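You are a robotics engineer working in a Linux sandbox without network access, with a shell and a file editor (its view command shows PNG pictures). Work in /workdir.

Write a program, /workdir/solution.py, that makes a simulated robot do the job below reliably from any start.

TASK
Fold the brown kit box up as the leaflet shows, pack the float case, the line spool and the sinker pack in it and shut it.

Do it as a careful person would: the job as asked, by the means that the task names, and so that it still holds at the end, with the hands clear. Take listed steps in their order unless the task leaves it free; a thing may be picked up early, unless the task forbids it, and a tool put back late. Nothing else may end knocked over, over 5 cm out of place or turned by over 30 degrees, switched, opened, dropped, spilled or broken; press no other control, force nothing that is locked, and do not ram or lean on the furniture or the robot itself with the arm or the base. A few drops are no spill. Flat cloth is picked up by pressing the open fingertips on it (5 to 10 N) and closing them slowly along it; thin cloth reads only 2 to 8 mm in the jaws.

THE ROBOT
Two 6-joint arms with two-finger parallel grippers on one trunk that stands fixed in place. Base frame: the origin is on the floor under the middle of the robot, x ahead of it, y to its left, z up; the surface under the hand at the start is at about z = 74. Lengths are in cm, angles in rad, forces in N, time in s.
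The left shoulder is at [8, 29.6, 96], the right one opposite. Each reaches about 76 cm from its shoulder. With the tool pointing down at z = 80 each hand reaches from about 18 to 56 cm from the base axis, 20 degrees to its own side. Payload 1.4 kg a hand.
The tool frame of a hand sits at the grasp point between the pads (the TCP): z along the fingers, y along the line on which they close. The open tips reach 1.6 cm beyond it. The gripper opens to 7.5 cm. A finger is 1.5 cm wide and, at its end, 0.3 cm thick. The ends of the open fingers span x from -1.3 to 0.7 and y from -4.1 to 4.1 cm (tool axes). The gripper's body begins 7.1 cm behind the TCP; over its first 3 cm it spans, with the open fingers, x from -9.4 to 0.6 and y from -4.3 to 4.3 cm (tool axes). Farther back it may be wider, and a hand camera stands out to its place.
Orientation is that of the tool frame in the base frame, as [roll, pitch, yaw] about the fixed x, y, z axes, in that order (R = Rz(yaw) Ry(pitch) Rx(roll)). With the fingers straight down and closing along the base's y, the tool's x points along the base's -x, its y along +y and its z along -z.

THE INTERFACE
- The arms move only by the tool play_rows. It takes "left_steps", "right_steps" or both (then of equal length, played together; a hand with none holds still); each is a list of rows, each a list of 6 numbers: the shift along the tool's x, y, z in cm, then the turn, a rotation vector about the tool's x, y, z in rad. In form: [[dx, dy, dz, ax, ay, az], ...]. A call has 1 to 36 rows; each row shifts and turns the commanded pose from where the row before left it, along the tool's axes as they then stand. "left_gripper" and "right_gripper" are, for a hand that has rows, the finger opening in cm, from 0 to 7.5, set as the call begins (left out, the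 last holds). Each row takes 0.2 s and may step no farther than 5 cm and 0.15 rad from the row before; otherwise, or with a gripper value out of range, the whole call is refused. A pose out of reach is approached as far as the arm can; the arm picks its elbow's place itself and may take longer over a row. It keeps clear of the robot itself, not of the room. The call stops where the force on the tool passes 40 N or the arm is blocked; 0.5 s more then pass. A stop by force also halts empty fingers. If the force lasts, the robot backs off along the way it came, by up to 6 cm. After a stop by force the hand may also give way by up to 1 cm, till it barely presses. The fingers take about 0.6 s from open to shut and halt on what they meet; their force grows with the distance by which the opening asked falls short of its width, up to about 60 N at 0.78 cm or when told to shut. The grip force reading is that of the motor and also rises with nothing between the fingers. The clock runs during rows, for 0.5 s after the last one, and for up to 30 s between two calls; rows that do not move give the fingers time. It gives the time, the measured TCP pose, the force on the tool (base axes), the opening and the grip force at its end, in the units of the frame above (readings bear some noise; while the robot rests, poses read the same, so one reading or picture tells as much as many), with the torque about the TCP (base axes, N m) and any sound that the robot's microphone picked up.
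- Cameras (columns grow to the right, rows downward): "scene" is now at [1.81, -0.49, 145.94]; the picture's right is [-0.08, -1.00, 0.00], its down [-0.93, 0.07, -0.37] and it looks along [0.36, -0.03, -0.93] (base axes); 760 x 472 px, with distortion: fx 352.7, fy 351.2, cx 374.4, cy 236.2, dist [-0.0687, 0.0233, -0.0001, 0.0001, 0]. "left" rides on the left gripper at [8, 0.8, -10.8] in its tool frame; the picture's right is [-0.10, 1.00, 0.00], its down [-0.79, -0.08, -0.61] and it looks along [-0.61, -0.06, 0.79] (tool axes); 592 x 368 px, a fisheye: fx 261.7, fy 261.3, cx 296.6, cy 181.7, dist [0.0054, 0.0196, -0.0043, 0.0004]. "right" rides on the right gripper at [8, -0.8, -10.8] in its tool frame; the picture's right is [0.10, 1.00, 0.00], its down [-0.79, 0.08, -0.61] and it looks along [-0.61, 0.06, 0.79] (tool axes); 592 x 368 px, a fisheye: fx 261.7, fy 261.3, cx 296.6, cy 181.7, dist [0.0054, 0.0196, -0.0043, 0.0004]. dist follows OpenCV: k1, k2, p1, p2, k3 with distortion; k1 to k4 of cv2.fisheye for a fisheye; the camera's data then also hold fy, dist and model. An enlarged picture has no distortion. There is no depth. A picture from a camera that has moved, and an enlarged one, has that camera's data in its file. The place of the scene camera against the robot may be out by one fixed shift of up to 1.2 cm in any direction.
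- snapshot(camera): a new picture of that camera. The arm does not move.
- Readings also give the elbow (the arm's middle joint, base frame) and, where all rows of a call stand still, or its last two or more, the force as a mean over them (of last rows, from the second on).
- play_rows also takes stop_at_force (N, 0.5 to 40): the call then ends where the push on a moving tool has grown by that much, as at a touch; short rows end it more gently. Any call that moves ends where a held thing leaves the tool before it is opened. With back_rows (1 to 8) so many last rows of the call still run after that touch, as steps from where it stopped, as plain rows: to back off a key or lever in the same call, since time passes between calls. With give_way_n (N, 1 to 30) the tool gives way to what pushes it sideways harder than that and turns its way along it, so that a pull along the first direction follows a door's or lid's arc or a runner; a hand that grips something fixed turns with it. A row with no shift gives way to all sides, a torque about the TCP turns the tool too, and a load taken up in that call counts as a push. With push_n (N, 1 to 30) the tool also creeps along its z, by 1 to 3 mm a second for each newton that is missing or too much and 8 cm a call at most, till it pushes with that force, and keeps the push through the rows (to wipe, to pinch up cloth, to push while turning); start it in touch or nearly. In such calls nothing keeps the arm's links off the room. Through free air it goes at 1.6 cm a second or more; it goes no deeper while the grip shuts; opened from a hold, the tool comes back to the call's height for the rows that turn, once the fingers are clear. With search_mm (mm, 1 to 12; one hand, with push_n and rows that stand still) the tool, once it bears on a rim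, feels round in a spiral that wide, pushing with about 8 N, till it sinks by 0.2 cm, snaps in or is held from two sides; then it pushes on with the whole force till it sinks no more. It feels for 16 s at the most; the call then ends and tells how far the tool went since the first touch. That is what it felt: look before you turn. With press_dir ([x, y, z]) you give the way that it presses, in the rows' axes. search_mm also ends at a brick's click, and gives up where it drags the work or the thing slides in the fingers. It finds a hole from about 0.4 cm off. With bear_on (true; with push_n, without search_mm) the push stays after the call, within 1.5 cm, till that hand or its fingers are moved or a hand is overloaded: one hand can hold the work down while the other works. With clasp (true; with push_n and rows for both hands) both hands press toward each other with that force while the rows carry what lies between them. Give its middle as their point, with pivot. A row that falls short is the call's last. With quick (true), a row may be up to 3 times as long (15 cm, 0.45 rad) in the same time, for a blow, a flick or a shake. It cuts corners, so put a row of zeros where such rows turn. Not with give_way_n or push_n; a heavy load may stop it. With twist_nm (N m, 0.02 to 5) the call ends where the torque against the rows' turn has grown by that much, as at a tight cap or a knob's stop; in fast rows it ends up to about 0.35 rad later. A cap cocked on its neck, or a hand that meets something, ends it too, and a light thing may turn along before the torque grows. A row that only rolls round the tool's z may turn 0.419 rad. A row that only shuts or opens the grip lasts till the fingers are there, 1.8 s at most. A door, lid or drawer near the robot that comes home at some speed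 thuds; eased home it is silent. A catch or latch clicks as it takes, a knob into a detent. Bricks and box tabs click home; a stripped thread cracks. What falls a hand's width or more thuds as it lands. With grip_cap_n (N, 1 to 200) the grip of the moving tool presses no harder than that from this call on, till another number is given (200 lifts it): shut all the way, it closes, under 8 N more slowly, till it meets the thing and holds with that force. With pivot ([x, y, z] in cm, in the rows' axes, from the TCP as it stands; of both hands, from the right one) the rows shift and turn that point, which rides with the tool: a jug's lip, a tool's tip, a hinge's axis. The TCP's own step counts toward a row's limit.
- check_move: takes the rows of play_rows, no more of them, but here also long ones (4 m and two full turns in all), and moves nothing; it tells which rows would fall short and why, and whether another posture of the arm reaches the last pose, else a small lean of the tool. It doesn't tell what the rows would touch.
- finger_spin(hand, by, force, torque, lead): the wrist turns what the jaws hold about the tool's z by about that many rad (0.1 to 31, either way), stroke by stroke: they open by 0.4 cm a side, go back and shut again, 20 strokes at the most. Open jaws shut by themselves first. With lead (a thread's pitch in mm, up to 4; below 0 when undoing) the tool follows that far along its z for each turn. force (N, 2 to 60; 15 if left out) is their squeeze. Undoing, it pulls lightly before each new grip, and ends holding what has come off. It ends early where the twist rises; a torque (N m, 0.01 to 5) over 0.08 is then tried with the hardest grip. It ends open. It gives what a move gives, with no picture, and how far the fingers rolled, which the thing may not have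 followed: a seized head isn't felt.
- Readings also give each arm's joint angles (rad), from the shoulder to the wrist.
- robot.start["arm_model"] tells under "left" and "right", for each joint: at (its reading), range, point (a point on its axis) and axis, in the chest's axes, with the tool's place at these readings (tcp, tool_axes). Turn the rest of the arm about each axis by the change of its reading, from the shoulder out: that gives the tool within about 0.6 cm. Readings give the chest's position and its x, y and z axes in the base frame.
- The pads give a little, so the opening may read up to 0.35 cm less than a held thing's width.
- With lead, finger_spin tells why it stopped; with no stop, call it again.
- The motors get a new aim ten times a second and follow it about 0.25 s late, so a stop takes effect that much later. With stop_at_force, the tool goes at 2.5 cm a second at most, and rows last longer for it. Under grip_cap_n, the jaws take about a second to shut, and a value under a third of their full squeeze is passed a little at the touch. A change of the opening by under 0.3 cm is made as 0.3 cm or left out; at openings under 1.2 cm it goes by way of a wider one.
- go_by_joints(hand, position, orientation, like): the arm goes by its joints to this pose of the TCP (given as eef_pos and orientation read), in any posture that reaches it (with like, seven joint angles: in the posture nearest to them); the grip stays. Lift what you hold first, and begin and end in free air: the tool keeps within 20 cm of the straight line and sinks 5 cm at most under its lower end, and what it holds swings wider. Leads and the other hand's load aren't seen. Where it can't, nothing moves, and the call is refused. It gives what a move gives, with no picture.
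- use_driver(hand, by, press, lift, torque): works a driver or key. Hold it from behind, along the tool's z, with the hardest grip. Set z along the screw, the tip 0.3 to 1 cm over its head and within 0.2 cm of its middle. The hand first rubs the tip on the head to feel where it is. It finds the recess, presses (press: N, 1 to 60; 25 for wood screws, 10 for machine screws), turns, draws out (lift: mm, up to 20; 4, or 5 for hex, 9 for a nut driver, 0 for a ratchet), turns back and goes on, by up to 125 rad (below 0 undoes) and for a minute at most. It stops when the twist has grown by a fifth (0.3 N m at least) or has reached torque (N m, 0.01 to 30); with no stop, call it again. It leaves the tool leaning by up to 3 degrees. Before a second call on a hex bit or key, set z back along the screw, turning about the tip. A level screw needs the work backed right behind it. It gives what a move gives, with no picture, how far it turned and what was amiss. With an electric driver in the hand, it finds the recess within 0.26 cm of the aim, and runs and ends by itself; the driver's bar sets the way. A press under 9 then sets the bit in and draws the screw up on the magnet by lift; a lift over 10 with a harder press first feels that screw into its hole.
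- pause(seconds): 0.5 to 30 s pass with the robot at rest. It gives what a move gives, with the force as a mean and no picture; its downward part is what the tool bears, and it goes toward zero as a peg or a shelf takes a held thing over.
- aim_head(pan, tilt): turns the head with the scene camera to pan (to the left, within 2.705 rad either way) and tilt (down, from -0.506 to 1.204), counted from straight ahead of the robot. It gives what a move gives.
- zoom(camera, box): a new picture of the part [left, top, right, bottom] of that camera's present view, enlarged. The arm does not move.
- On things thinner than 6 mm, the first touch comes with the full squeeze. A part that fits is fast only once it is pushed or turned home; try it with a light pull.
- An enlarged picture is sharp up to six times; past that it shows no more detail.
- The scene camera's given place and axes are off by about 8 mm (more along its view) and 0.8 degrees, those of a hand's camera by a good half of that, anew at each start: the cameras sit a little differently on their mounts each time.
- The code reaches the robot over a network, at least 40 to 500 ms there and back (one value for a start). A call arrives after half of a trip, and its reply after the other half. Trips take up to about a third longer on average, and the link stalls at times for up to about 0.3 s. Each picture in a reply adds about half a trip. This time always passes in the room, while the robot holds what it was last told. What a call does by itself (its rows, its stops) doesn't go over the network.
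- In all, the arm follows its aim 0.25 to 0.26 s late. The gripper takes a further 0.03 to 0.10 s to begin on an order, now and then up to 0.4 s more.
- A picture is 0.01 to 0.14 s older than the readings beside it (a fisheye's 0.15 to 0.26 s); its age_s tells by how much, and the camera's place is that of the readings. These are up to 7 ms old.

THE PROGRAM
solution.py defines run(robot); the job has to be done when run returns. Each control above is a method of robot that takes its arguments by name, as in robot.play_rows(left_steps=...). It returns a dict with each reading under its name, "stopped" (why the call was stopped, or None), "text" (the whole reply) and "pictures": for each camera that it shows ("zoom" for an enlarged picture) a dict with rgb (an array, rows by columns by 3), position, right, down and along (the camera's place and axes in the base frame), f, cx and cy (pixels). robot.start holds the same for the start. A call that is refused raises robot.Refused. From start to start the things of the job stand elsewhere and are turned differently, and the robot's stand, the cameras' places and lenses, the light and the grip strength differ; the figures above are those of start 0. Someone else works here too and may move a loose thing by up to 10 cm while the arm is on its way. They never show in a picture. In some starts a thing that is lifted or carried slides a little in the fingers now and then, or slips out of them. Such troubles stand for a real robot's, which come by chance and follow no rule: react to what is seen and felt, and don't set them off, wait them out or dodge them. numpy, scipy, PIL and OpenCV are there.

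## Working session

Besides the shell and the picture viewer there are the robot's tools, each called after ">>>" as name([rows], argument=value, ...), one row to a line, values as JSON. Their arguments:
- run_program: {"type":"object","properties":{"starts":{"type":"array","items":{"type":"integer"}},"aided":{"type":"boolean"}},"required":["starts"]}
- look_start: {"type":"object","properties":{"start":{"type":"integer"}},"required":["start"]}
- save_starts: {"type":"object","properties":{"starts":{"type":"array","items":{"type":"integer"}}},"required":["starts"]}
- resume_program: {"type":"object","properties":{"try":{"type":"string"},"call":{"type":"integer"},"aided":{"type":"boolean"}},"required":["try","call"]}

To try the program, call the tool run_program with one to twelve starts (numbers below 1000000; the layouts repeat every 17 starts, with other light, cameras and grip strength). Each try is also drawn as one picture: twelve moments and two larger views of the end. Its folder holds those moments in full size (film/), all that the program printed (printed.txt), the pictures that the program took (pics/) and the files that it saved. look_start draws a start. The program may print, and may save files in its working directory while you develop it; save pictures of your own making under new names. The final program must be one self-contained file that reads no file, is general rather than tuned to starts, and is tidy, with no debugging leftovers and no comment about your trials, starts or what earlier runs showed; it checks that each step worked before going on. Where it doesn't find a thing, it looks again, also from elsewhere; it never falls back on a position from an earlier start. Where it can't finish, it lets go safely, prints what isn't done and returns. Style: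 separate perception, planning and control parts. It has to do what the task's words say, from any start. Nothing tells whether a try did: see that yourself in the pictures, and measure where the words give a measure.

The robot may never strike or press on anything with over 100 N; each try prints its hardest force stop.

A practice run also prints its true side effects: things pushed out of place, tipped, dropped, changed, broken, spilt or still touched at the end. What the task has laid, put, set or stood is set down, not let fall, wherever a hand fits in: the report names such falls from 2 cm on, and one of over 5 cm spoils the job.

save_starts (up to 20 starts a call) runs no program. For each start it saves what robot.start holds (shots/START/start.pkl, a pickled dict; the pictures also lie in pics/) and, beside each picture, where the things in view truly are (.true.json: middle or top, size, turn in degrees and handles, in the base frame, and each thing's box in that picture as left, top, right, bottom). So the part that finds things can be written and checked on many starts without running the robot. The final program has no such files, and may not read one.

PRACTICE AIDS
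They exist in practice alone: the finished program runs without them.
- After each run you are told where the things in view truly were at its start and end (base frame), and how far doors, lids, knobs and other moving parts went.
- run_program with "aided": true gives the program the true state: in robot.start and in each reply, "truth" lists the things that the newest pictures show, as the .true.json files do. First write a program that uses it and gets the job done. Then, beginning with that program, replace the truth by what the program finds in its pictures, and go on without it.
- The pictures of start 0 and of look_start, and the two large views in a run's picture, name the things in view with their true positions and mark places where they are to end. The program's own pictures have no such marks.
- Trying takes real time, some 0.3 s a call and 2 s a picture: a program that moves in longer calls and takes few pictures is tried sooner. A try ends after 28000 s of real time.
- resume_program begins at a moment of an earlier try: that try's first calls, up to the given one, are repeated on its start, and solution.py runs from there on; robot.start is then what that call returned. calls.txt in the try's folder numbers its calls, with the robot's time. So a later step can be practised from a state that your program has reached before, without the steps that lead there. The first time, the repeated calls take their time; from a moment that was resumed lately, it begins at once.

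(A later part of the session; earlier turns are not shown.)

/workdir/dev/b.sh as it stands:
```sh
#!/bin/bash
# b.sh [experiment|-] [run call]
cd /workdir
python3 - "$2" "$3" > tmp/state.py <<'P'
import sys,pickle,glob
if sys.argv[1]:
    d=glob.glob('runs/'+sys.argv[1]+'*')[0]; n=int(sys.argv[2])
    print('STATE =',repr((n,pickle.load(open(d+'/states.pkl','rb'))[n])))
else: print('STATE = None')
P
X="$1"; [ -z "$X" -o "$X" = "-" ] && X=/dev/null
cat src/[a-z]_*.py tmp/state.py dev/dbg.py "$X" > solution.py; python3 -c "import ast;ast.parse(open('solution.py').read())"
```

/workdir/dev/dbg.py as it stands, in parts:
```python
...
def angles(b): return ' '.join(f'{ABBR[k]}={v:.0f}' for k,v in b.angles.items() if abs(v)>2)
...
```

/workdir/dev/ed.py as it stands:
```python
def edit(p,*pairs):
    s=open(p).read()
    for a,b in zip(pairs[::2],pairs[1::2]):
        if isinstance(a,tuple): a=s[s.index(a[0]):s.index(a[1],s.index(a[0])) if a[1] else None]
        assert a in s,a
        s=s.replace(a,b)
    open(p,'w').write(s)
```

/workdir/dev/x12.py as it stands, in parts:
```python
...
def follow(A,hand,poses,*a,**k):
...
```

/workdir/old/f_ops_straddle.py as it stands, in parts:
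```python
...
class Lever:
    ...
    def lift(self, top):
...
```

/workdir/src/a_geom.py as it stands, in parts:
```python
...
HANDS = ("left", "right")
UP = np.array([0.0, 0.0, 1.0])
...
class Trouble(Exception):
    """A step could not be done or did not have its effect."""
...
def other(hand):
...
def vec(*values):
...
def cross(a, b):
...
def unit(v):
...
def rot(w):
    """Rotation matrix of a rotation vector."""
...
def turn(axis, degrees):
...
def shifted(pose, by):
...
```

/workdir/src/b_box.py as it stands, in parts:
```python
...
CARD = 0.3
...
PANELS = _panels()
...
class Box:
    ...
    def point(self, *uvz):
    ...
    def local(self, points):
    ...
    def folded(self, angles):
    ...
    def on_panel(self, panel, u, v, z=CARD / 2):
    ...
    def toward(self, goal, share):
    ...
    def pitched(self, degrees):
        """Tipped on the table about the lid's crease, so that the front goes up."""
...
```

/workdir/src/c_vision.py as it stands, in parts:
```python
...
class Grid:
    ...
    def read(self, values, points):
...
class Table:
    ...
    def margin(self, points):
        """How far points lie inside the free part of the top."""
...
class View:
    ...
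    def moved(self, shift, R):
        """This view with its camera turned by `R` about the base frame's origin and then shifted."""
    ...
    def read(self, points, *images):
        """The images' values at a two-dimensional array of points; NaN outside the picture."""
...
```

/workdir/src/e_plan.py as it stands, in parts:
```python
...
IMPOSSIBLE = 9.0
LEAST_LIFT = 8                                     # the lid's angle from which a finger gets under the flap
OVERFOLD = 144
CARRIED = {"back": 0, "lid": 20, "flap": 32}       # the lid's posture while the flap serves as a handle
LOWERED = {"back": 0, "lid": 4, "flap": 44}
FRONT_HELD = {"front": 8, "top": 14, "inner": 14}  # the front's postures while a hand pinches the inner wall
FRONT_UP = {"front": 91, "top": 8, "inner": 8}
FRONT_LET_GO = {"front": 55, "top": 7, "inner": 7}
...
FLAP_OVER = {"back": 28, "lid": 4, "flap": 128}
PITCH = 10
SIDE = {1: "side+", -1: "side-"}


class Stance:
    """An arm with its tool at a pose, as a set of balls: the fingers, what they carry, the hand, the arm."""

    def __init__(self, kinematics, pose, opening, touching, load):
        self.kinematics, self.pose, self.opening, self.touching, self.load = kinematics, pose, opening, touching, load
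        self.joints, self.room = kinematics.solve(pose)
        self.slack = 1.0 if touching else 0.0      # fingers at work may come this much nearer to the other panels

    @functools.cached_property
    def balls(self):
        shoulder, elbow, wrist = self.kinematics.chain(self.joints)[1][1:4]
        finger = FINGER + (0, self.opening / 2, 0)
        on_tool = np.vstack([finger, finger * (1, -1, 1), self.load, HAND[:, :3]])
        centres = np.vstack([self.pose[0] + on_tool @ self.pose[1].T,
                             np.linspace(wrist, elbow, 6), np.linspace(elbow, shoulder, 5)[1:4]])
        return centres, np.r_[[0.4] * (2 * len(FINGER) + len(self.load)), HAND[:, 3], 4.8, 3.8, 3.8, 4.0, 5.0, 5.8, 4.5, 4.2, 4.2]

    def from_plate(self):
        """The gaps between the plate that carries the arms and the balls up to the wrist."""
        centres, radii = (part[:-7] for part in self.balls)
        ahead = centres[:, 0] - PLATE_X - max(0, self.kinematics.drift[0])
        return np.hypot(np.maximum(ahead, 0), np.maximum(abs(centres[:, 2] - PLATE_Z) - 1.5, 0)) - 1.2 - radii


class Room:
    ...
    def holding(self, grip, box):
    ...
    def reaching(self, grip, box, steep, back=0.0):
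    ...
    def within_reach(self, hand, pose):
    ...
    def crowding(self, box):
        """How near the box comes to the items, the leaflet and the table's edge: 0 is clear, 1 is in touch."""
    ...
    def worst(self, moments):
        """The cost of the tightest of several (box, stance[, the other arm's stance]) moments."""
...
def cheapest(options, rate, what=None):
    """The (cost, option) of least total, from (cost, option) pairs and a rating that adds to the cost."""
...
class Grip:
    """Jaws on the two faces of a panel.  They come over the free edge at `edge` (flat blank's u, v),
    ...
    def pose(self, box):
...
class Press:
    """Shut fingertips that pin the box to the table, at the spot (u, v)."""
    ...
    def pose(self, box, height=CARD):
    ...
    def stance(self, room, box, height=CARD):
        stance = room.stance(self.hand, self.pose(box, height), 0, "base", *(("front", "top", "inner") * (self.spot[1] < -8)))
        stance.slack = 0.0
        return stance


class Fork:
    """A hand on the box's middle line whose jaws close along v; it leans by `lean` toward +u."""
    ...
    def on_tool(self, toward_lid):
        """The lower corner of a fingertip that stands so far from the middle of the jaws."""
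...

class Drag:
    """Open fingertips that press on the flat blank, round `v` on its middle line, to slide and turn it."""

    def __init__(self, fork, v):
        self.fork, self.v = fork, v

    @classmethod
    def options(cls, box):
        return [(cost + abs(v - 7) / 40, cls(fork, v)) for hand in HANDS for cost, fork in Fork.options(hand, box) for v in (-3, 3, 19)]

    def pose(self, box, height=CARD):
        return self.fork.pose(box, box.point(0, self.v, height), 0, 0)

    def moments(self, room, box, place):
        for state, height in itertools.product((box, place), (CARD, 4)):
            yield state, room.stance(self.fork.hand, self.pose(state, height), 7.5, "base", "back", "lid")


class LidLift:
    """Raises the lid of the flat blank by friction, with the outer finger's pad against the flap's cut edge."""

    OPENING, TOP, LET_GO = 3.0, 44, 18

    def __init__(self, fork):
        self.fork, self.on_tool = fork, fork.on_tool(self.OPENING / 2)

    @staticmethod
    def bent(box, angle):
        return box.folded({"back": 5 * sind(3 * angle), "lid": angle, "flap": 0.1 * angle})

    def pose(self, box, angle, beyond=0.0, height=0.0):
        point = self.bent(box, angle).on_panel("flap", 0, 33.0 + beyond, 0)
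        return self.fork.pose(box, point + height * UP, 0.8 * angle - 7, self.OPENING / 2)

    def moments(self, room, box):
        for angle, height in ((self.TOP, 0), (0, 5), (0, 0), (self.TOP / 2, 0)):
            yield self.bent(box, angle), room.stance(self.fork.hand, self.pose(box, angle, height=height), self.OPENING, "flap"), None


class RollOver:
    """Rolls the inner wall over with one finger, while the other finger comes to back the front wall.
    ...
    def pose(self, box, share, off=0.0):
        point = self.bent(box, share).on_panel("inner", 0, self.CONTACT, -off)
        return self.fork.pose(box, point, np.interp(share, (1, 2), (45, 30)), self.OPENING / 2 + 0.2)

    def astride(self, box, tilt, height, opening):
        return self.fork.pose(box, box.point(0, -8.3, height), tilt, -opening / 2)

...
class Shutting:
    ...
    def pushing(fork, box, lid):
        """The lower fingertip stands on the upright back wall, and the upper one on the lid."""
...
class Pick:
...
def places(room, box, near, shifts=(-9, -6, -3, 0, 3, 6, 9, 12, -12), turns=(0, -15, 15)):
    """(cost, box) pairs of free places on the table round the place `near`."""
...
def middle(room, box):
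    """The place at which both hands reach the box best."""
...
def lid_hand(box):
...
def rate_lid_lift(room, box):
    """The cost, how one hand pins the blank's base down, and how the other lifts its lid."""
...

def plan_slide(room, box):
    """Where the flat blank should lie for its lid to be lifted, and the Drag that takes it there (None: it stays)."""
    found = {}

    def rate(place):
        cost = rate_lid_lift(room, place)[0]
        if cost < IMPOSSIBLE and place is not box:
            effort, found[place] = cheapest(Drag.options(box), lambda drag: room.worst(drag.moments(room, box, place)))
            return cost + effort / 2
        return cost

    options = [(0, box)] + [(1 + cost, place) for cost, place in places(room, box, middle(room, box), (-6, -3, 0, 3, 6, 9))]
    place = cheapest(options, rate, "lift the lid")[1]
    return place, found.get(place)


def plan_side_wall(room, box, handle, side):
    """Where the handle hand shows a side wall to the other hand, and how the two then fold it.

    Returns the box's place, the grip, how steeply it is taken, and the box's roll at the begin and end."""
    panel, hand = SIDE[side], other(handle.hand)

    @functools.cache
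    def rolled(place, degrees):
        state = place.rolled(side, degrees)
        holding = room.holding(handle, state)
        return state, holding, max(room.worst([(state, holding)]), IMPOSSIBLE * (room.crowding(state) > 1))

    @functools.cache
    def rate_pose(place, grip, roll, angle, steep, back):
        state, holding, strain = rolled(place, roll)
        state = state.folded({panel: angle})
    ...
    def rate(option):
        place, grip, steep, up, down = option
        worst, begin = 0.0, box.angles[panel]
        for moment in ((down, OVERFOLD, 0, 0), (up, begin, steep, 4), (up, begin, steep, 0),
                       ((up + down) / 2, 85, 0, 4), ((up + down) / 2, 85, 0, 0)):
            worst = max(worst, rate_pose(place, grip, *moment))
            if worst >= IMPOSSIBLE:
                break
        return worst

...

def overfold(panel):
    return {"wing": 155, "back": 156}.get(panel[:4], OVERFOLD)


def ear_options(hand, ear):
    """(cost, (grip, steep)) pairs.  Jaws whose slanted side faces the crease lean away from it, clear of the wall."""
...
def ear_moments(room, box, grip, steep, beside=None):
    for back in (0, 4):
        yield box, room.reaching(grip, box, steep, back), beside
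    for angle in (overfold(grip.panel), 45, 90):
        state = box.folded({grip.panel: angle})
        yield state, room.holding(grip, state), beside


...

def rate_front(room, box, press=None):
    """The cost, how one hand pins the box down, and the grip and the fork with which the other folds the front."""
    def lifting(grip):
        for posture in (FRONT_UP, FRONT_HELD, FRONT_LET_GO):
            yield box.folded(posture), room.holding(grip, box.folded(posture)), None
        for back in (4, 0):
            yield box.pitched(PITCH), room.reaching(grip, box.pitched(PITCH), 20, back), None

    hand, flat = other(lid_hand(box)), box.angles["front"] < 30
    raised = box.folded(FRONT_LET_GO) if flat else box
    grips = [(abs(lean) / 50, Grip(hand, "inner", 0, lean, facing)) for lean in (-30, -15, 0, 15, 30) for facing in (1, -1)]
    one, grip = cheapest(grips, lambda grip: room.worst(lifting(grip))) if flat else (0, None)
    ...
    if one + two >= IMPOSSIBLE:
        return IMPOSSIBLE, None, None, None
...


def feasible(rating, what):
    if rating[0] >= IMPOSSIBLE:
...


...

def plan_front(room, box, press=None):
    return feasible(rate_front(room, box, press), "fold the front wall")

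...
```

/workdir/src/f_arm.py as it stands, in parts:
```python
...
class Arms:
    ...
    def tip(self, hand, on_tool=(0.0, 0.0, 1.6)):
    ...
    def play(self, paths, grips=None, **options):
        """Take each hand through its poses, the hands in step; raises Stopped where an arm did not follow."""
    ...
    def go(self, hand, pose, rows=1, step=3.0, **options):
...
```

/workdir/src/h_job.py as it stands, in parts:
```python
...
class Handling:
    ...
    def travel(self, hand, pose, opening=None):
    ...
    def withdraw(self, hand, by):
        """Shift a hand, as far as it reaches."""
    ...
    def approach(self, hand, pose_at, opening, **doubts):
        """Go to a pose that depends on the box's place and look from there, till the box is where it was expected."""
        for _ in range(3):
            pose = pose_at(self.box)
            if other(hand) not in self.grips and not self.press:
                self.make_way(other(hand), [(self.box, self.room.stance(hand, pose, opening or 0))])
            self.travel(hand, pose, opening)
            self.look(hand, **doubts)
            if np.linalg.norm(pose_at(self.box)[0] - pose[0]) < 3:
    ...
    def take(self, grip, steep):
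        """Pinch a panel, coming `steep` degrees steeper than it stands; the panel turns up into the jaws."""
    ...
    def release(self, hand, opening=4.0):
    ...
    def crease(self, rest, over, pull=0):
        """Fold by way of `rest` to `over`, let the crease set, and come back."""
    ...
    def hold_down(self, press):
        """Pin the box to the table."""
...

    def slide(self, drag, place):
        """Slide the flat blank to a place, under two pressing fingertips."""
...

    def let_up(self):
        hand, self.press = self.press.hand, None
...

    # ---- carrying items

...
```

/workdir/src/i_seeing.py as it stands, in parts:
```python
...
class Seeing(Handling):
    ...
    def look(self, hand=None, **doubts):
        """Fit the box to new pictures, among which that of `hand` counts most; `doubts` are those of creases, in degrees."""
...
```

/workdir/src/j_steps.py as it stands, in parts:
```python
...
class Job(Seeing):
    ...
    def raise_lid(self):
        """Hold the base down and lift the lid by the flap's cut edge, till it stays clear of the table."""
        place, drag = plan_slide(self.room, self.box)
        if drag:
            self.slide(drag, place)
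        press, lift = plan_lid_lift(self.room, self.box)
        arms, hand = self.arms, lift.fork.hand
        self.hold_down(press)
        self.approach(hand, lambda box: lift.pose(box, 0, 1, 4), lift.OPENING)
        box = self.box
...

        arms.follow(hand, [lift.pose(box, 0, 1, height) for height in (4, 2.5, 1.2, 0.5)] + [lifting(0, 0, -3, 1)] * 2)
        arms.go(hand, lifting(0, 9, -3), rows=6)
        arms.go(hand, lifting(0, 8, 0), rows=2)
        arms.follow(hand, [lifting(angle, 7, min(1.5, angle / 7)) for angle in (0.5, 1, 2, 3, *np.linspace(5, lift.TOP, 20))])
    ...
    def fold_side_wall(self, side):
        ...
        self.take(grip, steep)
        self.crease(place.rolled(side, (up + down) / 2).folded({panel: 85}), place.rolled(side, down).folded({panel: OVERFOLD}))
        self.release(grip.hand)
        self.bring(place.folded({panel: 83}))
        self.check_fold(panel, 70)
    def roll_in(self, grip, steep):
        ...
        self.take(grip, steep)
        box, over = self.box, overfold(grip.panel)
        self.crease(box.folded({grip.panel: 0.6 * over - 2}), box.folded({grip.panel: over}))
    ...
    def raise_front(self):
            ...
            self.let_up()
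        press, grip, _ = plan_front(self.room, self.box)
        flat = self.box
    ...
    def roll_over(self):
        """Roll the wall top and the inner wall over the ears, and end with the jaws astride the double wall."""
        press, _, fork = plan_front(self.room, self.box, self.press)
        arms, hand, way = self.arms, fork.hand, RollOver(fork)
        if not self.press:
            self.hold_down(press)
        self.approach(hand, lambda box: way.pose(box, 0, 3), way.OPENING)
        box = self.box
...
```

```bash
cd /workdir; cat > tmp/e.py <<'E'
exec(open('dev/ed.py').read())
edit('src/e_plan.py',
'OVERFOLD = 144\n','',
('class Drag:','class LidLift:'),'',
'''        stance = room.stance(self.hand, self.pose(box, height), 0, "base", *(("front", "top", "inner") * (self.spot[1] < -8)))
''','''        under = ("front", "top", "inner") if self.spot[1] < -8 else ("lid",) if self.spot[1] > 13 else ()
        stance = room.stance(self.hand, self.pose(box, height), 0, "base", *under)
''',
('def plan_slide(','def plan_side_wall'),'''def rate_slide(room, box, place):
    """The cost, and how the two hands press on the flat blank to slide it to a place."""
    def rate(press):
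        return room.worst((state, press.stance(room, state, height), presses[0].stance(room, state, height) if presses else None)
                          for state in (box, place) for height in (CARD, 4))

    total, presses = 0.0, []
    for hand, spots in ((lid_hand(box), [(0, 22), (0.5, 16)]), (other(lid_hand(box)), [(0, -4), (0, -11), (0.5, 2)])):
        cost, press = cheapest(Press.options(hand, spots), rate)
        if not press:
            return IMPOSSIBLE, None
        total, presses = total + cost, presses + [press]
    return total, presses


def plan_slide(room, box):
    """Where the flat blank should lie for its lid to be lifted, and the presses that take it there (None: it stays)."""
    found = {}

    def rate(place):
        cost = rate_lid_lift(room, place)[0]
        if cost < IMPOSSIBLE and place is not box:
            effort, found[place] = rate_slide(room, box, place)
            return cost + effort / 2 if found[place] else IMPOSSIBLE
        return cost

    options = [(0, box)] + [(1 + cost, place) for cost, place in places(room, box, middle(room, box), (-6, -3, 0, 3, 6, 9))]
    place = cheapest(options, rate, "lift the lid")[1]
    return place, found.get(place)


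def overfold(box, panel):
    """How far the hand turns a panel for it to stay upright.  A side wall that stands leaves the other one less room."""
    if panel.startswith("side"):
        return 158 if all(box.angles[wall] < 30 for wall in SIDE.values() if wall != panel) else 144
    return {"wing": 155, "back ear": 156, "front ear": 144}[panel[:-1]]


''',
'''        worst, begin = 0.0, box.angles[panel]
        for moment in ((down, OVERFOLD, 0, 0), (up,''','''        worst, begin = 0.0, box.angles[panel]
        if not room.within_reach(hand, grip.pose(rolled(place, down)[0].folded({panel: over}))):
            return IMPOSSIBLE
        for moment in ((down, min(over, 152), 0, 0), (up,''',
'''    panel, hand = SIDE[side], other(handle.hand)

''','''    panel, hand = SIDE[side], other(handle.hand)
    over = overfold(box, panel)

''',
'''def overfold(panel):
    return {"wing": 155, "back": 156}.get(panel[:4], OVERFOLD)


''','',
'overfold(grip.panel), 45','overfold(box, grip.panel), 45')
edit('src/j_steps.py',
'''folded({panel: OVERFOLD}))''','''folded({panel: overfold(place, panel)}))''',
'''        self.crease(place.rolled(side, (up + down) / 2).folded({panel: 85}), place''','''        rest = 0.6 * overfold(place, panel) - 2
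        self.crease(place.rolled(side, (up + down) / 2).folded({panel: rest}), place''',
'place.folded({panel: 83})','place.folded({panel: rest - 2})',
'box, over = self.box, overfold(grip.panel)','box, over = self.box, overfold(self.box, grip.panel)',
'''        place, drag = plan_slide(self.room, self.box)
        if drag:
            self.slide(drag, place)
''','''        for _ in range(3):
            place, presses = plan_slide(self.room, self.box)
            if not presses:
                break
            self.slide(presses, place)
''',
('        arms.follow(hand, [lift.pose(box, 0, 1, height)','        arms.go(hand, lifting(0, 8, 0)'),'''        for down in (6, 9, 12):
            arms.follow(hand, [lift.pose(box, 0, 1, height) for height in (4, 2.5, 1.2, 0.5)] + [lifting(0, 0, -down, 1)] * 2)
            arms.go(hand, lifting(0, down / 3, -down, -0.4), rows=5)
            arms.go(hand, lifting(0, 9, 1 - down), rows=5)
            if box.local(arms.tip(hand, lift.on_tool))[1] > 31:
                break
            arms.go(hand, shifted(arms.pose(hand), 4 * UP))
        else:
            raise Trouble("the fingertip does not catch the flap's edge")
''')
edit('src/h_job.py',
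('    def slide(self','    def let_up'),'''    def slide(self, presses, place):
        """Slide and turn the flat blank to a place, under a lightly pressing fingertip of each hand."""
        arms, (first, second) = self.arms, presses

        def path(press):
            def pressing(share, along):
                return arms.pushing(press.hand, press.pose(box.toward(place, share)), along - 6 * UP, press.on_tool)

            way = press.pose(place)[0] - press.pose(box)[0]
            return ([press.pose(box, height) for height in (4, 2.5, 1.3, 0.6)] + [pressing(0, 0)] * 3
                    + [pressing(share, 3 * way / max(2, np.linalg.norm(way))) for share in np.linspace(0, 1, 22)] + [pressing(1, 0)] * 2)

        self.approach(first.hand, lambda box: first.pose(box, 4), 0)
        box = self.box
        self.travel(second.hand, second.pose(box, 4), 0)
        arms.play({press.hand: path(press) for press in presses})
        self.box = place
        arms.play({hand: [shifted(arms.pose(hand), height * UP) for height in (0.6, 2.5, 4)] for hand in HANDS})
        self.look(first.hand)

''')
E
python3 tmp/e.py; grep -n "OVERFOLD\|Drag" src/* dev/fake.py; echo 'STOP_AT=3' > dev/x3.py; dev/b.sh dev/x3.py 058_start14 55
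```

```text
(no output)
```

>>> resume_program(try="058_start14", call=55, aided=true)

```text
start 14: the program ran to its end; ended at 241 s after 78 calls; force stops 0; side effects: kit box flap is still touched; picture: runs/059_start14/film.png
truly, at the start (base frame, cm): brown kit box middle [37.2, 13.1, 74.1], turned 149.0 degrees; float case middle [28.5, 46.6, 74.9], turned -23.0 degrees; brown kit box inside top [37.2, 13.0, 74.3], turned 149.0 degrees; line spool middle [48.3, 46.6, 74.8], turned -92.0 degrees; sinker pack middle [35.5, -22.8, 74.9], turned -106.0 degrees; brown kit box back wall middle [31.7, 3.9, 74.1], turned to -0.0 degrees (shut 90.0, open 0.0); brown kit box lid middle [26.5, -4.8, 74.1], turned to 0.0 degrees (shut 90.0, open 0.0); brown kit box right lid wing middle [17.6, 0.1, 74.1], turned to 0.0 degrees (shut 90.0, open 0.0); brown kit box right back ear middle [22.2, 9.7, 74.1], turned to 0.0 degrees (shut 90.0, open 0.0); brown kit box right front ear middle [33.1, 28.1, 74.1], turned to -0.0 degrees (shut 90.0, open 0.0); brown kit box left lid wing middle [35.1, -10.3, 74.1], turned to 0.0 degrees (shut 90.0, open 0.0); brown kit box left back ear middle [41.4, -1.8, 74.1], turned to 0.0 degrees (shut 90.0, open 0.0); brown kit box lid flap middle [21.5, -13.2, 74.1], turned to 0.0 degrees (shut 90.0, open 0.0); brown kit box right side middle [27.6, 18.9, 74.1], turned to 0.0 degrees (shut 90.0, open 0.0); brown kit box left side middle [46.9, 7.4, 74.1], turned to -0.0 degrees (shut 90.0, open 0.0); brown kit box wall top middle [44.2, 24.8, 74.1], turned to -0.0 degrees (shut 90.0, open 0.0)
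truly, at the end (base frame, cm): brown kit box middle [40.8, 15.3, 74.4], turned -178.0 degrees; float case middle [28.5, 46.6, 74.9], turned -23.0 degrees; brown kit box inside top [40.8, 15.2, 74.5], turned -178.0 degrees; line spool middle [48.3, 46.6, 74.8], turned -92.0 degrees; sinker pack middle [35.6, -34.5, 74.9], turned 179.0 degrees; brown kit box lid flap middle [42.0, -13.6, 81.4], turned to 30.5 degrees (shut 90.0, open 0.0); brown kit box right side middle [32.1, 15.0, 77.2], turned to 87.3 degrees (shut 90.0, open 0.0); brown kit box lid middle [41.6, -5.1, 77.1], turned to 20.7 degrees (shut 90.0, open 0.0); brown kit box right back ear middle [31.8, 4.4, 77.2], turned to -13.5 degrees (shut 90.0, open 0.0); brown kit box right front ear middle [31.1, 25.7, 77.2], turned to -13.2 degrees (shut 90.0, open 0.0); brown kit box right lid wing middle [31.5, -5.7, 77.5], turned to 1.4 degrees (shut 90.0, open 0.0); brown kit box left lid wing middle [51.8, -5.0, 76.9], turned to 0.0 degrees (shut 90.0, open 0.0); brown kit box back wall middle [41.2, 4.6, 74.4], turned to -0.2 degrees (shut 90.0, open 0.0); brown kit box front wall middle [40.4, 26.1, 74.4], turned to -0.1 degrees (shut 90.0, open 0.0); brown kit box wall top middle [40.3, 28.9, 74.4], turned to -0.0 degrees (shut 90.0, open 0.0); brown kit box inner wall middle [40.2, 31.8, 74.4], turned to -0.0 degrees (shut 90.0, open 0.0)
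truly, parts that move: brown kit box back wall turns from 90 (shut) to 0 (open) degrees: -0 at the start, -1 to 4.1 on the way, -0.2 at the end; brown kit box lid turns from 90 (shut) to 0 (open) degrees: 0 at the start, 0 to 49.4 on the way, 20.7 at the end; brown kit box right lid wing turns from 90 (shut) to 0 (open) degrees: 0 at the start, 0 to 5.2 on the way, 1.4 at the end; brown kit box right back ear turns from 90 (shut) to 0 (open) degrees: 0 at the start, -29.9 to 0 on the way, -13.5 at the end; brown kit box right front ear turns from 90 (shut) to 0 (open) degrees: -0 at the start, -29.5 to 0.1 on the way, -13.2 at the end; brown kit box left lid wing turns from 90 (shut) to 0 (open) degrees: 0 at the start, 0 to 0 on the way, 0 at the end; brown kit box left back ear turns from 90 (shut) to 0 (open) degrees: 0 at the start, 0 to 0 on the way, 0 at the end; brown kit box lid flap turns from 90 (shut) to 0 (open) degrees: 0 at the start, 0 to 33.3 on the way, 30.5 at the end
```

```bash
cd /workdir; cat runs/059_start14/log.txt | grep -v "item" | cut -c1-170
```

```text
== 2 fold side wall +1 #56 0s (37.1,13.1,149)  B[37.2 13.1]149
  #57 116s r23[-0.0 22.1 4.2] F[1 -1 0] w0.0/38  B[37.3 13.1]149
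 look #60 mis0 err [0.2 0.0 -0.0][-0 -0 0]  | prior [0.1 0.1 0.0][0 0 0] 
  #61 124s l27[0.5 -3.9 3.9] F[-0 1 0] w0.0/38  B[37.2 13.1]149
  #62 131s l31[0.8 -1.4 0.1] F[1 -1 -6] w0.0/39 r31[-8.9 22.5 0.1] F[-1 -2 -2] w0.0/38  B[36.2 8.1]158
  #63 132s l3[0.3 -1.5 4.3] F[1 -0 0] w0.0/38 r3[-9.0 22.5 4.4] F[-1 -1 2] w0.0/39 
 look #66 mis0 err [0.0 0.1 -0.0][0 0 0]  | prior [-0.6 2.0 0.0][0 0 22] 
  #67 136s l3[0.4 -1.5 10.3] F[-0 -0 0] w0.0/39 
  #68 137s r4[-0.4 21.9 4.6] F[0 2 1] w0.0/39 
 look #71 mis0 err [0.1 0.0 -0.0][0 0 0]  | prior [0.0 0.1 0.0][0 0 0] 
  #72 140s l4[0.4 -3.9 4.0] F[-1 0 -0] w0.0/39 
  #73 147s l31[1.4 -3.0 0.1] F[-1 -1 -4] w0.0/39 r31[-3.2 21.8 0.0] F[-2 -0 -9] w0.0/38  B[36.4 6.3]167
  #74 149s l3[1.5 -2.9 4.2] F[1 0 2] w0.0/39 r3[-2.9 21.7 3.7] F[1 0 -0] w0.0/39 
 look #77 mis0 err [0.2 -0.0 -0.0][0 -0 0]  | prior [0.3 0.4 0.0][0 0 13] 
  #78 155s r21[0.3 22.0 3.8] F[1 -0 -1] w0.0/39 
 look #81 mis0 err [0.1 0.1 -0.0][0 -0 0]  | prior [0.2 -0.0 0.0][0 0 0] 
  #82 158s l2[0.3 -3.6 3.9] F[-1 0 0] w0.0/39 
  #83 165s l31[1.1 -3.8 0.1] F[1 -0 -3] w0.0/39 r31[-3.4 22.1 0.1] F[-0 -1 -4] w0.0/39  B[36.5 6.1]170
  #84 166s l3[1.0 -4.0 4.3] F[0 -1 -0] w0.0/39 r3[-3.3 22.0 4.0] F[-0 0 -0] w0.0/38 
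 look #87 mis0 err [0.1 -0.0 -0.0][-0 -0 0]  | prior [0.5 0.2 0.0][0 0 10] 
  #88 169s l3[0.1 -0.1 3.0] F[-0 0 0] w0.0/39 
 look #91 mis0 err [0.1 0.1 0.0][0 -0 0]  | prior [0.1 -0.0 0.0][0 0 0] 
  #92 172s l5[-0.0 0.1 0.5] F[-1 1 -1] w0.0/38 
  #93 174s l4[0.5 0.1 -0.1] F[1 1 -22] w0.0/38 
  #94 177s r10[-0.1 32.4 4.1] F[1 0 0] w3.0/0 
 look #96 mis0 err [0.1 0.0 -0.0][-0 -0 0]  | prior [0.1 0.1 0.0][0 0 0] 
  #97 180s r6[0.0 32.7 0.0] F[-1 1 -7] w3.0/0 
  #98 182s r5[0.0 31.7 -0.0] F[-1 -4 -6] w3.0/2 
  #99 183s r5[-0.1 31.0 0.1] F[-1 -7 -3] w3.1/4  B[36.5 6.2]170
  #100 185s r2[-0.1 31.1 0.2] F[0 -7 -0] w3.1/3 
  #101 190s r24[-0.3 24.2 14.1] F[-1 -5 -3] w3.1/3 L=49 fl=4
  #102 193s r10[-0.2 31.4 12.4] F[-1 -1 1] w3.0/0 L=13 fl=1
  #103 194s l2[0.6 -0.3 0.6] F[2 -1 1] w0.0/38 
  #104 196s l3[0.3 -0.2 5.1] F[-1 -0 -1] w0.0/39 
 look #107 mis0 err [0.1 0.1 -0.0][0 -0 0]  | prior [0.1 0.1 0.0][0 0 0] 
  #108 200s r9[0.1 32.9 6.3] F[0 -0 -1] w7.5/0 
 look #111 mis0 err [0.1 -0.1 0.0][0 -0 0]  | prior [0.1 0.1 0.0][0 0 0] 
  #112 203s r5[0.1 30.1 3.5] F[-0 -1 -1] w7.5/0 
  #113 204s r4[0.3 29.4 5.4] F[1 -1 -0] w0.2/50 L=15 fl=33 B[36.7 6.3]170
  #114 206s r1[0.3 29.4 5.5] F[-0 0 -0] w0.2/50 
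  #115 210s r6[0.2 28.7 7.3] F[-2 -0 -1] w0.2/50 L=22 fl=29 B[42.0 14.8]180
  #116 211s l3[5.7 8.3 11.1] F[1 -0 -0] w0.0/38 
  #117 213s r4[0.2 28.7 7.7] F[-2 -0 -0] w0.2/50 L=23 fl=28 s-=2 B[42.6 14.9]181/13
  #118 216s l11[14.3 -0.2 3.4] F[-1 0 -0] w7.5/0 
 look #121 mis0 err [0.0 0.1 -0.0][0 -0 -0]  | prior [0.2 -0.1 0.6][-0 -2 -1] fl+4
  #122 219s l5[11.4 0.1 -0.8] F[0 -0 -1] w7.5/0 
  #123 220s l4[10.9 0.2 2.3] F[0 0 2] w0.2/50 B=-1 L=26 fl=26 s+=44 B[42.9 14.7]180/13
  #124 221s l1[10.9 0.2 2.3] F[-0 1 1] w0.2/50 
  #125 225s l14[6.4 0.1 2.2] F[-3 1 -4] w0.4/50 r14[0.2 28.6 7.8] F[5 -3 -2] w0.2/50 B=4 L=18 fl=29 s+=142 w+=5 fe+=-8 be+=-9 s-=1 B[41.5 14.5]176/33
  #127 235s l8[8.6 0.3 3.3] F[-0 -0 -1] w0.2/50 r8[0.1 28.6 7.7] F[-1 -1 -1] w0.2/50 B=1 L=23 s+=91 w+=1 fe+=-13 be+=-14 B[41.8 15.1]180/10
  #128 236s l1[8.6 0.4 3.2] F[1 -0 1] w4.0/0 s+=87 B[41.7 15.1]180/10
  #129 238s l3[8.5 0.3 7.3] F[0 -0 0] w4.0/0 
  #130 240s r4[0.2 29.0 6.9] F[-2 -1 -1] w0.2/50 L=21 fl=30 B[40.8 15.3]182/2
 look #133 mis0 err [0.0 0.0 -0.2][-0 -0 -0] fe++13 be++15 | prior [-1.2 0.4 -0.2][-0 1 -2] fe++1
== 3 fold side wall -1 #133 240s (40.8,15.3,182) L=21 fl=30 s+=87 w+=1 fe+=-13 be+=-14 s-=1 B[40.8 15.3]182/2
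Traceback (most recent call last):
File "solution.py", line 2538, in run
File "solution.py", line 2394, in run
File "solution.py", line 2523, in attempt
SystemError: stop

END 133 240s cpu 6 L=21 fl=30 s+=87 w+=1 fe+=-13 be+=-14 s-=1 B[40.8 15.3]182/2
```

```bash
cd /workdir; cat > tmp/e.py <<'E'
exec(open('dev/ed.py').read())
edit('src/e_plan.py',
'''        under = ("front", "top", "inner") if self.spot[1] < -8 else ("lid",) if self.spot[1] > 13 else ()
        stance = room.stance(self.hand, self.pose(box, height), 0, "base", *under)
''','''        stance = room.stance(self.hand, self.pose(box, height), 0, "base", *(("front", "top", "inner") * (self.spot[1] < -8)))
''',
'class LidLift:','''class Push:
    """Shut fingertips on the table that push the flat blank by a cut edge."""

    MIDDLE, RADIUS = vec(0, 6.3, 0), 16        # of the blank's friction on the table
    EDGES = ([(s * u, v, -90 * s) for s in (1, -1) for u, v in ((13.6, -10), (13.77, -2), (13.77, 6), (12.55, 23))]
             + [(u, v, facing) for u in (-5, 0, 5) for v, facing in ((33, 0), (-19.1, 180))])       # u, v, and where it faces, from v

    def __init__(self, edge, fork, tilt):
        self.edge, self.fork, self.tilt, self.on_tool = edge, fork, tilt, fork.on_tool(-0.3)

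    @classmethod
    def options(cls, edge):
        return [(abs(lean) / 100 + tilt / 100, cls(edge, Fork(hand, lean, facing), tilt))
                for hand in HANDS for lean in (-30, -15, 0, 15, 30) for facing in (1, -1) for tilt in (5, 25)]

    @classmethod
    def effect(cls, box, edge, length):
        """Where the blank comes to lie when an edge is pushed by this much."""
        inward = turn(UP, edge[2]) @ vec(0, -1, 0)
        spin = cross(vec(*edge[:2], 0) - cls.MIDDLE, inward)[2] / cls.RADIUS
        travel = length / (1 + spin ** 2)
        half = rot(UP * spin * travel / cls.RADIUS / 2)
        return box.moved(half @ box.way(*inward) * travel, half @ half, box.point(*cls.MIDDLE))

    def pose(self, box, off=0.0, height=0.0):
        facing = box.moved(R=turn(UP, self.edge[2]))
        return self.fork.pose(facing, box.point(*self.edge[:2], height) + facing.way(0, off, 0), self.tilt, -0.3)

    def moments(self, room, box, place):
        for state, off, height in ((box, 1.5, 0), (place, 0, 0), (box, 1.5, 4), (place, 1, 4)):
            yield state, room.stance(self.fork.hand, self.pose(state, off, height), 0, *PANELS)


class LidLift:''',
('def rate_slide(','def overfold'),'''def plan_push(room, box):
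    """A push toward a place where the flat blank's lid can be lifted, and where it takes the blank (None: it lies well)."""
    def distance(place):
        return np.hypot(*(np.linalg.norm(place.point(0, v, 0) - goal.point(0, v, 0)) for v in (0, 30)))

    def rate(option):
        edge, place = option
        if room.crowding(place) > max(0.8, room.crowding(box)) or room.table.margin(Push(edge, Fork("left", 0, 1), 0).pose(box, 1.5)[0]) < 1:
            return IMPOSSIBLE
        cost, found[option] = cheapest(Push.options(edge), lambda push: room.worst(push.moments(room, box, place)))
        return cost if cost >= IMPOSSIBLE else cost / 4

    found = {}
    goals = [(0, box)] + [(1 + cost, place) for cost, place in places(room, box, middle(room, box), (-6, -3, 0, 3, 6, 9))]
    goal = cheapest(goals, lambda place: rate_lid_lift(room, place)[0], "lift the lid")[1]
    options = [(edge, Push.effect(box, edge, length)) for edge in Push.EDGES for length in (2, 4, 6, 9, 12)]
    best = cheapest([(distance(option[1]) / 8, option) for option in options if distance(option[1]) < distance(box) - 0.5], rate)[1]
    return best and (found[best], best[1])


''',
('def overfold','def plan_side_wall'),'',
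'''        if not room.within_reach(hand, grip.pose(rolled(place, down)[0].folded({panel: over}))):
            return IMPOSSIBLE
        for moment in ((down, min(over, 152), 0, 0), (up,''','''        for moment in ((down, overfold(panel), 0, 0), (up,''',
'    over = overfold(box, panel)\n','',
'overfold(box, grip.panel)','overfold(grip.panel)',
'class Stance:','''def overfold(panel):
    """How far a hand turns a panel for it to spring back to about a right angle."""
    return {"side": 144, "front ear": 144, "back ear": 156, "wing": 155}[panel[:-1]]


class Stance:''',
'''    def __init__(self, fork):
        self.fork, self.on_tool = fork, fork.on_tool(self.OPENING / 2 + 0.2)
''','''    def __init__(self, fork, side):
        self.fork, self.u, self.on_tool = fork, 2.0 * side, fork.on_tool(self.OPENING / 2 + 0.2)
''',
'on_panel("inner", 0, self.CONTACT','on_panel("inner", self.u, self.CONTACT',
'box.point(0, -8.3, height)','box.point(self.u, -8.3, height)',
('def rate_front(','def feasible'),'''def rate_front(room, box, clamp=None):
    """The cost, the grip on a side wall by which one hand pins the box down, and how the other raises and rolls the front."""
    def lifting(grip):
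        for posture in (FRONT_UP, FRONT_HELD, FRONT_LET_GO):
            yield box.folded(posture), room.holding(grip, box.folded(posture)), None
        for back in (4, 0):
            yield box.pitched(PITCH), room.reaching(grip, box.pitched(PITCH), 20, back), None

    def clamping(grip, moments):
        upright = box.folded({grip.panel: UPRIGHT})
        stances = [room.holding(grip, upright), room.reaching(grip, upright, 0), room.reaching(grip, upright, 0, 4)]
        for stance in stances:
            stance.slack = 0.3
        return room.worst([*((state, stances[0], beside) for state, beside, _ in moments), *((box, stance) for stance in stances[1:])])

    hand, flat = other(lid_hand(box)), box.angles["front"] < 30
    raised = box.folded(FRONT_LET_GO) if flat else box
    grips = [(abs(lean) / 50, Grip(hand, "inner", 0, lean, facing)) for lean in (-30, -15, 0, 15, 30) for facing in (1, -1)]
    one, grip = cheapest(grips, lambda grip: room.worst(lifting(grip))) if flat else (0, None)
    best = (IMPOSSIBLE, None, None, None)
    for side, panel in SIDE.items():
        if one < IMPOSSIBLE and (not clamp or clamp.panel == panel):
            two, way = cheapest([(cost, RollOver(fork, side)) for cost, fork in Fork.options(hand, box)],
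                                lambda way: room.worst(way.moments(room, raised)))
            if way:
                moments = [next(way.moments(room, raised))] + ([next(lifting(grip))] if flat else [])
                clamps = [(lean / 100 + v / 20, Grip(other(hand), panel, -side * v, -side * lean, facing))
                          for v in (0, 2.5) for lean in (15, 30, 45) for facing in (1, -1)]
                effort, chosen = (0, clamp) if clamp else cheapest(clamps, lambda grip: clamping(grip, moments))
                best = min(best, (one + two + effort, chosen, grip, way), key=lambda rating: rating[0])
    return best


''',
'''def plan_front(room, box, press=None):
    return feasible(rate_front(room, box, press)''','''def plan_front(room, box, clamp=None):
    return feasible(rate_front(room, box, clamp)''',
'PITCH = 10\n','PITCH = 10\nUPRIGHT = 92                                       # a side wall that is held so stops the front wall\n')
edit('src/j_steps.py',
'''        rest = 0.6 * overfold(place, panel) - 2
        self.crease(place.rolled(side, (up + down) / 2).folded({panel: rest}), place''','''        self.crease(place.rolled(side, (up + down) / 2).folded({panel: 85}), place''',
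'overfold(place, panel)','overfold(panel)','place.folded({panel: rest - 2})','place.folded({panel: 83})','overfold(self.box, grip.panel)','overfold(grip.panel)',
('        for _ in range(3):\n            place, presses','        press, lift ='),'''        for _ in range(8):
            push = plan_push(self.room, self.box)
            if not push:
                break
            self.push_blank(*push)
''',
'press, grip, _ = plan_front','clamp, grip, _ = plan_front',
'''        self.hold_down(press)
        self.crease(self.box.folded(FRONT_LET_GO)''','''        self.clamp(clamp)
        self.crease(self.box.folded(FRONT_LET_GO)''',
'''        press, _, fork = plan_front(self.room, self.box, self.press)
        arms, hand, way = self.arms, fork.hand, RollOver(fork)
        if not self.press:
            self.hold_down(press)
''','''        clamp, _, way = plan_front(self.room, self.box, self.press)
        arms, hand, fork = self.arms, way.fork.hand, way.fork
        if not self.press:
            self.clamp(clamp)
''')
edit('src/h_job.py',
('    def slide(self','    # ---- carrying items'),'''    def clamp(self, grip):
        """Pin the box to the table by a side wall, which is held upright."""
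        self.take(grip, 0)
        self.press, self.box = self.grips.pop(grip.hand), self.box.folded({grip.panel: UPRIGHT})
        self.arms.go(grip.hand, self.arms.pushing(grip.hand, grip.pose(self.box), -20 * UP), rows=4)

    def let_up(self):
        press, self.press = self.press, None
        self.arms.follow(press.hand, [shifted(self.arms.pose(press.hand), 0.5 * UP)])
        if isinstance(press, Grip):
            self.release(press.hand)
        else:
            self.withdraw(press.hand, (4.5 if self.box.angles["side+"] < 20 else 7.5) * UP)

    def push_blank(self, push, place):
        """Push the flat blank to a place, with fingertips that slide on the table."""
        arms, hand, before = self.arms, push.fork.hand, self.box
        self.approach(hand, lambda box: push.pose(box, 1.5, 4), 0)
        box = self.box

        def sliding(pose, along):
            return arms.pushing(hand, pose, along - 4 * UP, push.on_tool)

        if np.linalg.norm(box.origin - before.origin) < 1.5:
            poses = [push.pose(box, off) for off in (1.5, 0.75)] + [push.pose(box.toward(place, share)) for share in np.linspace(0, 1, 16)]
            arms.follow(hand, [push.pose(box, 1.5, height) for height in (4, 2.5, 1.2, 0.5)] + [sliding(poses[0], 0)] * 2
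                        + [sliding(pose, 2 * unit(poses[-1][0] - poses[0][0])) for pose in poses[1:]] + [sliding(poses[-1], 0)])
            self.box = place
            arms.follow(hand, [push.pose(place, off, height) for off, height in ((0.3, 0), (1, 0.6), (1, 2.5), (1, 4))])
            self.look(hand)

''')
E
python3 tmp/e.py; grep -n "def margin" -A6 src/c_vision.py; export OMP_NUM_THREADS=1; sed -n 1,80p dev/fake.py | cut -c1-200
```

```text
72:    def margin(self, points):
73-        """How far points lie inside the free part of the top."""
74-        return MAP.read(self.inside, points)
75-
76-    def clearance(self, points):
77-        """How far points are from the things at the back."""
78-        height = points[:, 2] - TABLE_Z
# runs the whole job on a perfect robot with a perfect belief: checks planning and routes
exec(open('/workdir/dev/off.py').read())
class Robot:
    def __init__(s,n):
        s.start=dict(start(n)); s.state={k:v for k,v in s.start.items()}; s.t=0; s.calls=0
        s.K={h:Kinematics(s.start,h) for h in HANDS}
        s.pose={h:(np.array(s.start[h+'_eef_pos']),Rotation.from_euler('xyz',s.start[h+'_orientation']).as_matrix()) for h in HANDS}
        s.width=0.2
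    def reply(s): s.calls+=1; return {**s.state,'stopped':None,'text':'click'*('lock' in s.J.now),'clock':s.t}
    def pause(s,seconds): s.t+=seconds; return s.reply()
    def play_rows(s,**k):
        for h in HANDS:
            if h+'_steps' in k:
                p,R=s.pose[h]
                for r in k[h+'_steps']:
                    p,R=p+R@r[:3],R@rot(r[3:]); q,room=s.K[h].solve((p,R))
                    if room<-0.02: s.notes.add(f'limit {h[0]}{s.J.now}')
                s.pose[h]=p,R; n=len(k[h+'_steps'])
                s.state[h+'_eef_pos']=p; s.state[h+'_orientation']=Rotation.from_matrix(R).as_euler('xyz'); s.state[h+'_joint angles']=np.insert(q,2,0)
                if h+'_gripper' in k: s.state[h+'_gripper_width']=max(k[h+'_gripper'],s.width)
        s.t+=0.2*n+0.8; return s.reply()
def trial(n,verbose=False,tweak=None):
    R=Robot(n); R.notes=set(); J=R.J=Job(R); _,J.room,J.box=setup(n); J.now='park'
    if tweak: tweak(J)
    J.look=lambda *a,**k:None; J.look_at_item=lambda *a,**k:True; J.locate=lambda *a:None; J.watch_items=lambda:None; J.check_item=lambda *a:None; J.check_fold=lambda *a:None
    _s=J.slide; J.slide=lambda d,p:(R.notes.add('slid'+bs(p)),_s(d,p))
    out=[]; t0=time.time()
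    try:
        for h in HANDS: J.park(h)
        for what,step in J.steps()[1:]:
            J.now=what; t=time.time(); t1=R.t
            try: step()
            except Trouble as e:
                if 'does not come up' not in str(e): raise
            if what.startswith('make room') and R.t>t1+5: R.notes.add('cleared')
            out.append(f'{bs(J.box)}'+(f'{time.time()-t:.0f}s' if time.time()-t>4 else ''))
        res='ok'
    except Trouble as e:
        res=f'FAIL {J.now}: {e} {bs(J.box)}'
        if verbose: raise
    print(n,res,f'cpu {time.time()-t0:.0f} robot {R.t:.0f}',*sorted(R.notes),*(out if verbose else []),flush=True)
    return J
if __name__=='__main__':
    for n in map(int,sys.argv[1:]): trial(n,len(sys.argv)==2)
```

```bash
cd /workdir; sed -i "s/_s=J.slide; J.slide=lambda d,p:(R.notes.add('slid'+bs(p)),_s(d,p))/_s=J.push_blank; J.push_blank=lambda d,p:(print('  push',d.edge,d.fork,d.tilt,bs(J.box),bs(p)),_s(d,p)); _c=J.clamp; J.clamp=lambda g:(R.notes.add(str(g)),_c(g))/" dev/fake.py; export OMP_NUM_THREADS=1; (timeout 550 python3 dev/t22.py 0 1 2 3 4 5 6 7 14 > tmp/o1 2>&1 & timeout 550 python3 dev/t22.py 8 9 10 11 12 13 15 16 > tmp/o2 2>&1; wait); cat tmp/o1 tmp/o2 | cut -c1-200
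```

```text
Traceback (most recent call last):
  File "/workdir/dev/t22.py", line 19, in <module>
    for n in map(int,sys.argv[1:]): trial(n)
                                    ~~~~~^^^
  File "<string>", line 32, in trial
  File "src", line 2111, in fold_side_wall
  File "src", line 2097, in hold_flap
  File "src", line 2059, in raise_lid
  File "src", line 1272, in plan_push
  File "src", line 904, in cheapest
  File "src", line 1265, in rate
  File "src", line 904, in cheapest
  File "src", line 1265, in <lambda>
  File "src", line 832, in worst
  File "src", line 820, in strain
  File "src", line 213, in distance
ValueError: zero-size array to reduction operation minimum which has no identity
Traceback (most recent call last):
  File "/workdir/dev/t22.py", line 19, in <module>
    for n in map(int,sys.argv[1:]): trial(n)
                                    ~~~~~^^^
  File "<string>", line 32, in trial
  File "src", line 2111, in fold_side_wall
  File "src", line 2097, in hold_flap
  File "src", line 2059, in raise_lid
  File "src", line 1272, in plan_push
  File "src", line 904, in cheapest
  File "src", line 1265, in rate
  File "src", line 904, in cheapest
  File "src", line 1265, in <lambda>
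  File "src", line 832, in worst
  File "src", line 820, in strain
  File "src", line 213, in distance
ValueError: zero-size array to reduction operation minimum which has no identity
```

```bash
cd /workdir; sed -i 's/self.pose(state, off, height), 0, \*PANELS)/self.pose(state, off, height), 0, *CREASES)/' src/e_plan.py; export OMP_NUM_THREADS=1; (timeout 550 python3 dev/t22.py 0 1 2 3 4 5 6 7 14 > tmp/o1 2>&1 & timeout 550 python3 dev/t22.py 8 9 10 11 12 13 15 16 > tmp/o2 2>&1; wait); cat tmp/o1 tmp/o2 | cut -c1-200 | tail -40
```

```text
  push (-5, -19.1, 180) left fork lean 15 facing -1 5 (32,10,207) (34,7,203)
  push (-12.55, 23, 90) right fork lean 0 facing 1 25 (34,7,203) (32,7,196)
0 FAIL fold side wall +1: the fingertip does not catch the flap's edge (32,7,196) cpu 1 robot 69
1 FAIL fold side wall +1: the fingertip does not catch the flap's edge (51,1,150) cpu 0 robot 36
2 FAIL fold side wall +1: the fingertip does not catch the flap's edge (40,15,195) cpu 1 robot 57 cleared
3 FAIL fold side wall +1: the fingertip does not catch the flap's edge (42,-0,169) cpu 0 robot 38
  push (-13.77, -2, 90) left fork lean -30 facing -1 25 (52,6,189) (41,3,207)
4 FAIL fold side wall +1: the fingertip does not catch the flap's edge (41,3,207) cpu 1 robot 49
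5 FAIL fold side wall +1: the fingertip does not catch the flap's edge (45,-7,158) cpu 0 robot 41
6 FAIL fold side wall +1: the fingertip does not catch the flap's edge (50,7,155) cpu 0 robot 40
7 FAIL fold side wall +1: the fingertip does not catch the flap's edge (44,4,194) cpu 0 robot 39
  push (5, -19.1, 180) left fork lean 0 facing -1 5 (37,13,149) (33,6,158)
  push (-5, 33, 0) right fork lean -15 facing 1 25 (33,6,158) (33,10,162)
  push (5, -19.1, 180) left fork lean 0 facing -1 5 (33,10,162) (31,5,168)
  push (-5, 33, 0) right fork lean 0 facing 1 5 (31,5,168) (32,8,172)
  push (5, -19.1, 180) left fork lean 15 facing -1 5 (32,8,172) (31,5,177)
14 FAIL fold side wall +1: the fingertip does not catch the flap's edge (31,5,177) cpu 2 robot 110 cleared
  push (-13.77, 6, 90) left fork lean -30 facing -1 25 (51,12,192) (39,10,193)
8 FAIL fold side wall +1: the fingertip does not catch the flap's edge (39,10,193) cpu 1 robot 48
  push (5, -19.1, 180) left fork lean 30 facing -1 5 (33,15,162) (29,4,174)
9 FAIL fold side wall +1: the fingertip does not catch the flap's edge (29,4,174) cpu 1 robot 63 cleared
10 FAIL fold side wall +1: the fingertip does not catch the flap's edge (48,1,175) cpu 0 robot 40
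11 FAIL fold side wall +1: the fingertip does not catch the flap's edge (35,5,185) cpu 0 robot 39
12 FAIL fold side wall +1: the fingertip does not catch the flap's edge (35,-4,180) cpu 0 robot 40
13 FAIL fold side wall +1: the fingertip does not catch the flap's edge (46,1,159) cpu 0 robot 39
15 FAIL fold side wall +1: the fingertip does not catch the flap's edge (45,-8,349) cpu 0 robot 38
  push (-13.77, 6, 90) left fork lean -30 facing -1 5 (46,18,210) (35,12,211)
16 FAIL fold side wall +1: the fingertip does not catch the flap's edge (35,12,211) cpu 1 robot 66 cleared
```

```bash
cd /workdir; sed -i 's/goals = \[(0, box)\] + \[(1 + cost, place)/goals = [(0, box)] + [(1.5 + cost, place)/' src/e_plan.py; sed -i "s/    out=\[\]; t0=time.time()/    _t=J.arms.tip; J.arms.tip=lambda *a:J.box.point(0,33,0) if 'side' in J.now else _t(*a)\n&/" dev/fake.py; export OMP_NUM_THREADS=1; (timeout 550 python3 dev/t22.py 0 1 2 3 4 5 6 7 14 > tmp/o1 2>&1 & timeout 550 python3 dev/t22.py 8 9 10 11 12 13 15 16 > tmp/o2 2>&1; wait); cat tmp/o1 tmp/o2 | grep -v "^  push" | cut -c1-200 | tail -40; grep -c push tmp/o1 tmp/o2
```

```text
0 ok cpu 14 robot 581 right side+ along -2.5 lean -45 facing -1
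1 ok cpu 14 robot 558 right side+ along -2.5 lean -45 facing -1
2 ok cpu 16 robot 570 cleared right side+ along -2.5 lean -45 facing -1
3 ok cpu 19 robot 547 right side+ along -2.5 lean -45 facing -1
4 ok cpu 13 robot 552 right side+ along -2.5 lean -45 facing -1
5 ok cpu 19 robot 563 right side+ along -2.5 lean -45 facing -1
6 ok cpu 14 robot 560 right side+ along -2.5 lean -45 facing -1
7 ok cpu 19 robot 560 right side+ along -2.5 lean -45 facing -1
14 ok cpu 17 robot 623 cleared right side+ along -2.5 lean -45 facing -1
8 ok cpu 14 robot 565 right side+ along -2.5 lean -45 facing -1
9 ok cpu 15 robot 590 cleared right side+ along -2.5 lean -45 facing -1
10 ok cpu 15 robot 548 right side+ along -2.5 lean -45 facing -1
11 ok cpu 13 robot 555 right side+ along -2.5 lean -45 facing -1
12 ok cpu 14 robot 549 right side+ along -2.5 lean -45 facing -1
13 ok cpu 15 robot 556 right side+ along -2.5 lean -45 facing -1
15 ok cpu 16 robot 541 left side- along 2.5 lean 45 facing 1
16 ok cpu 19 robot 585 cleared right side+ along -2.5 lean -45 facing -1
tmp/o1:7
tmp/o2:2
```

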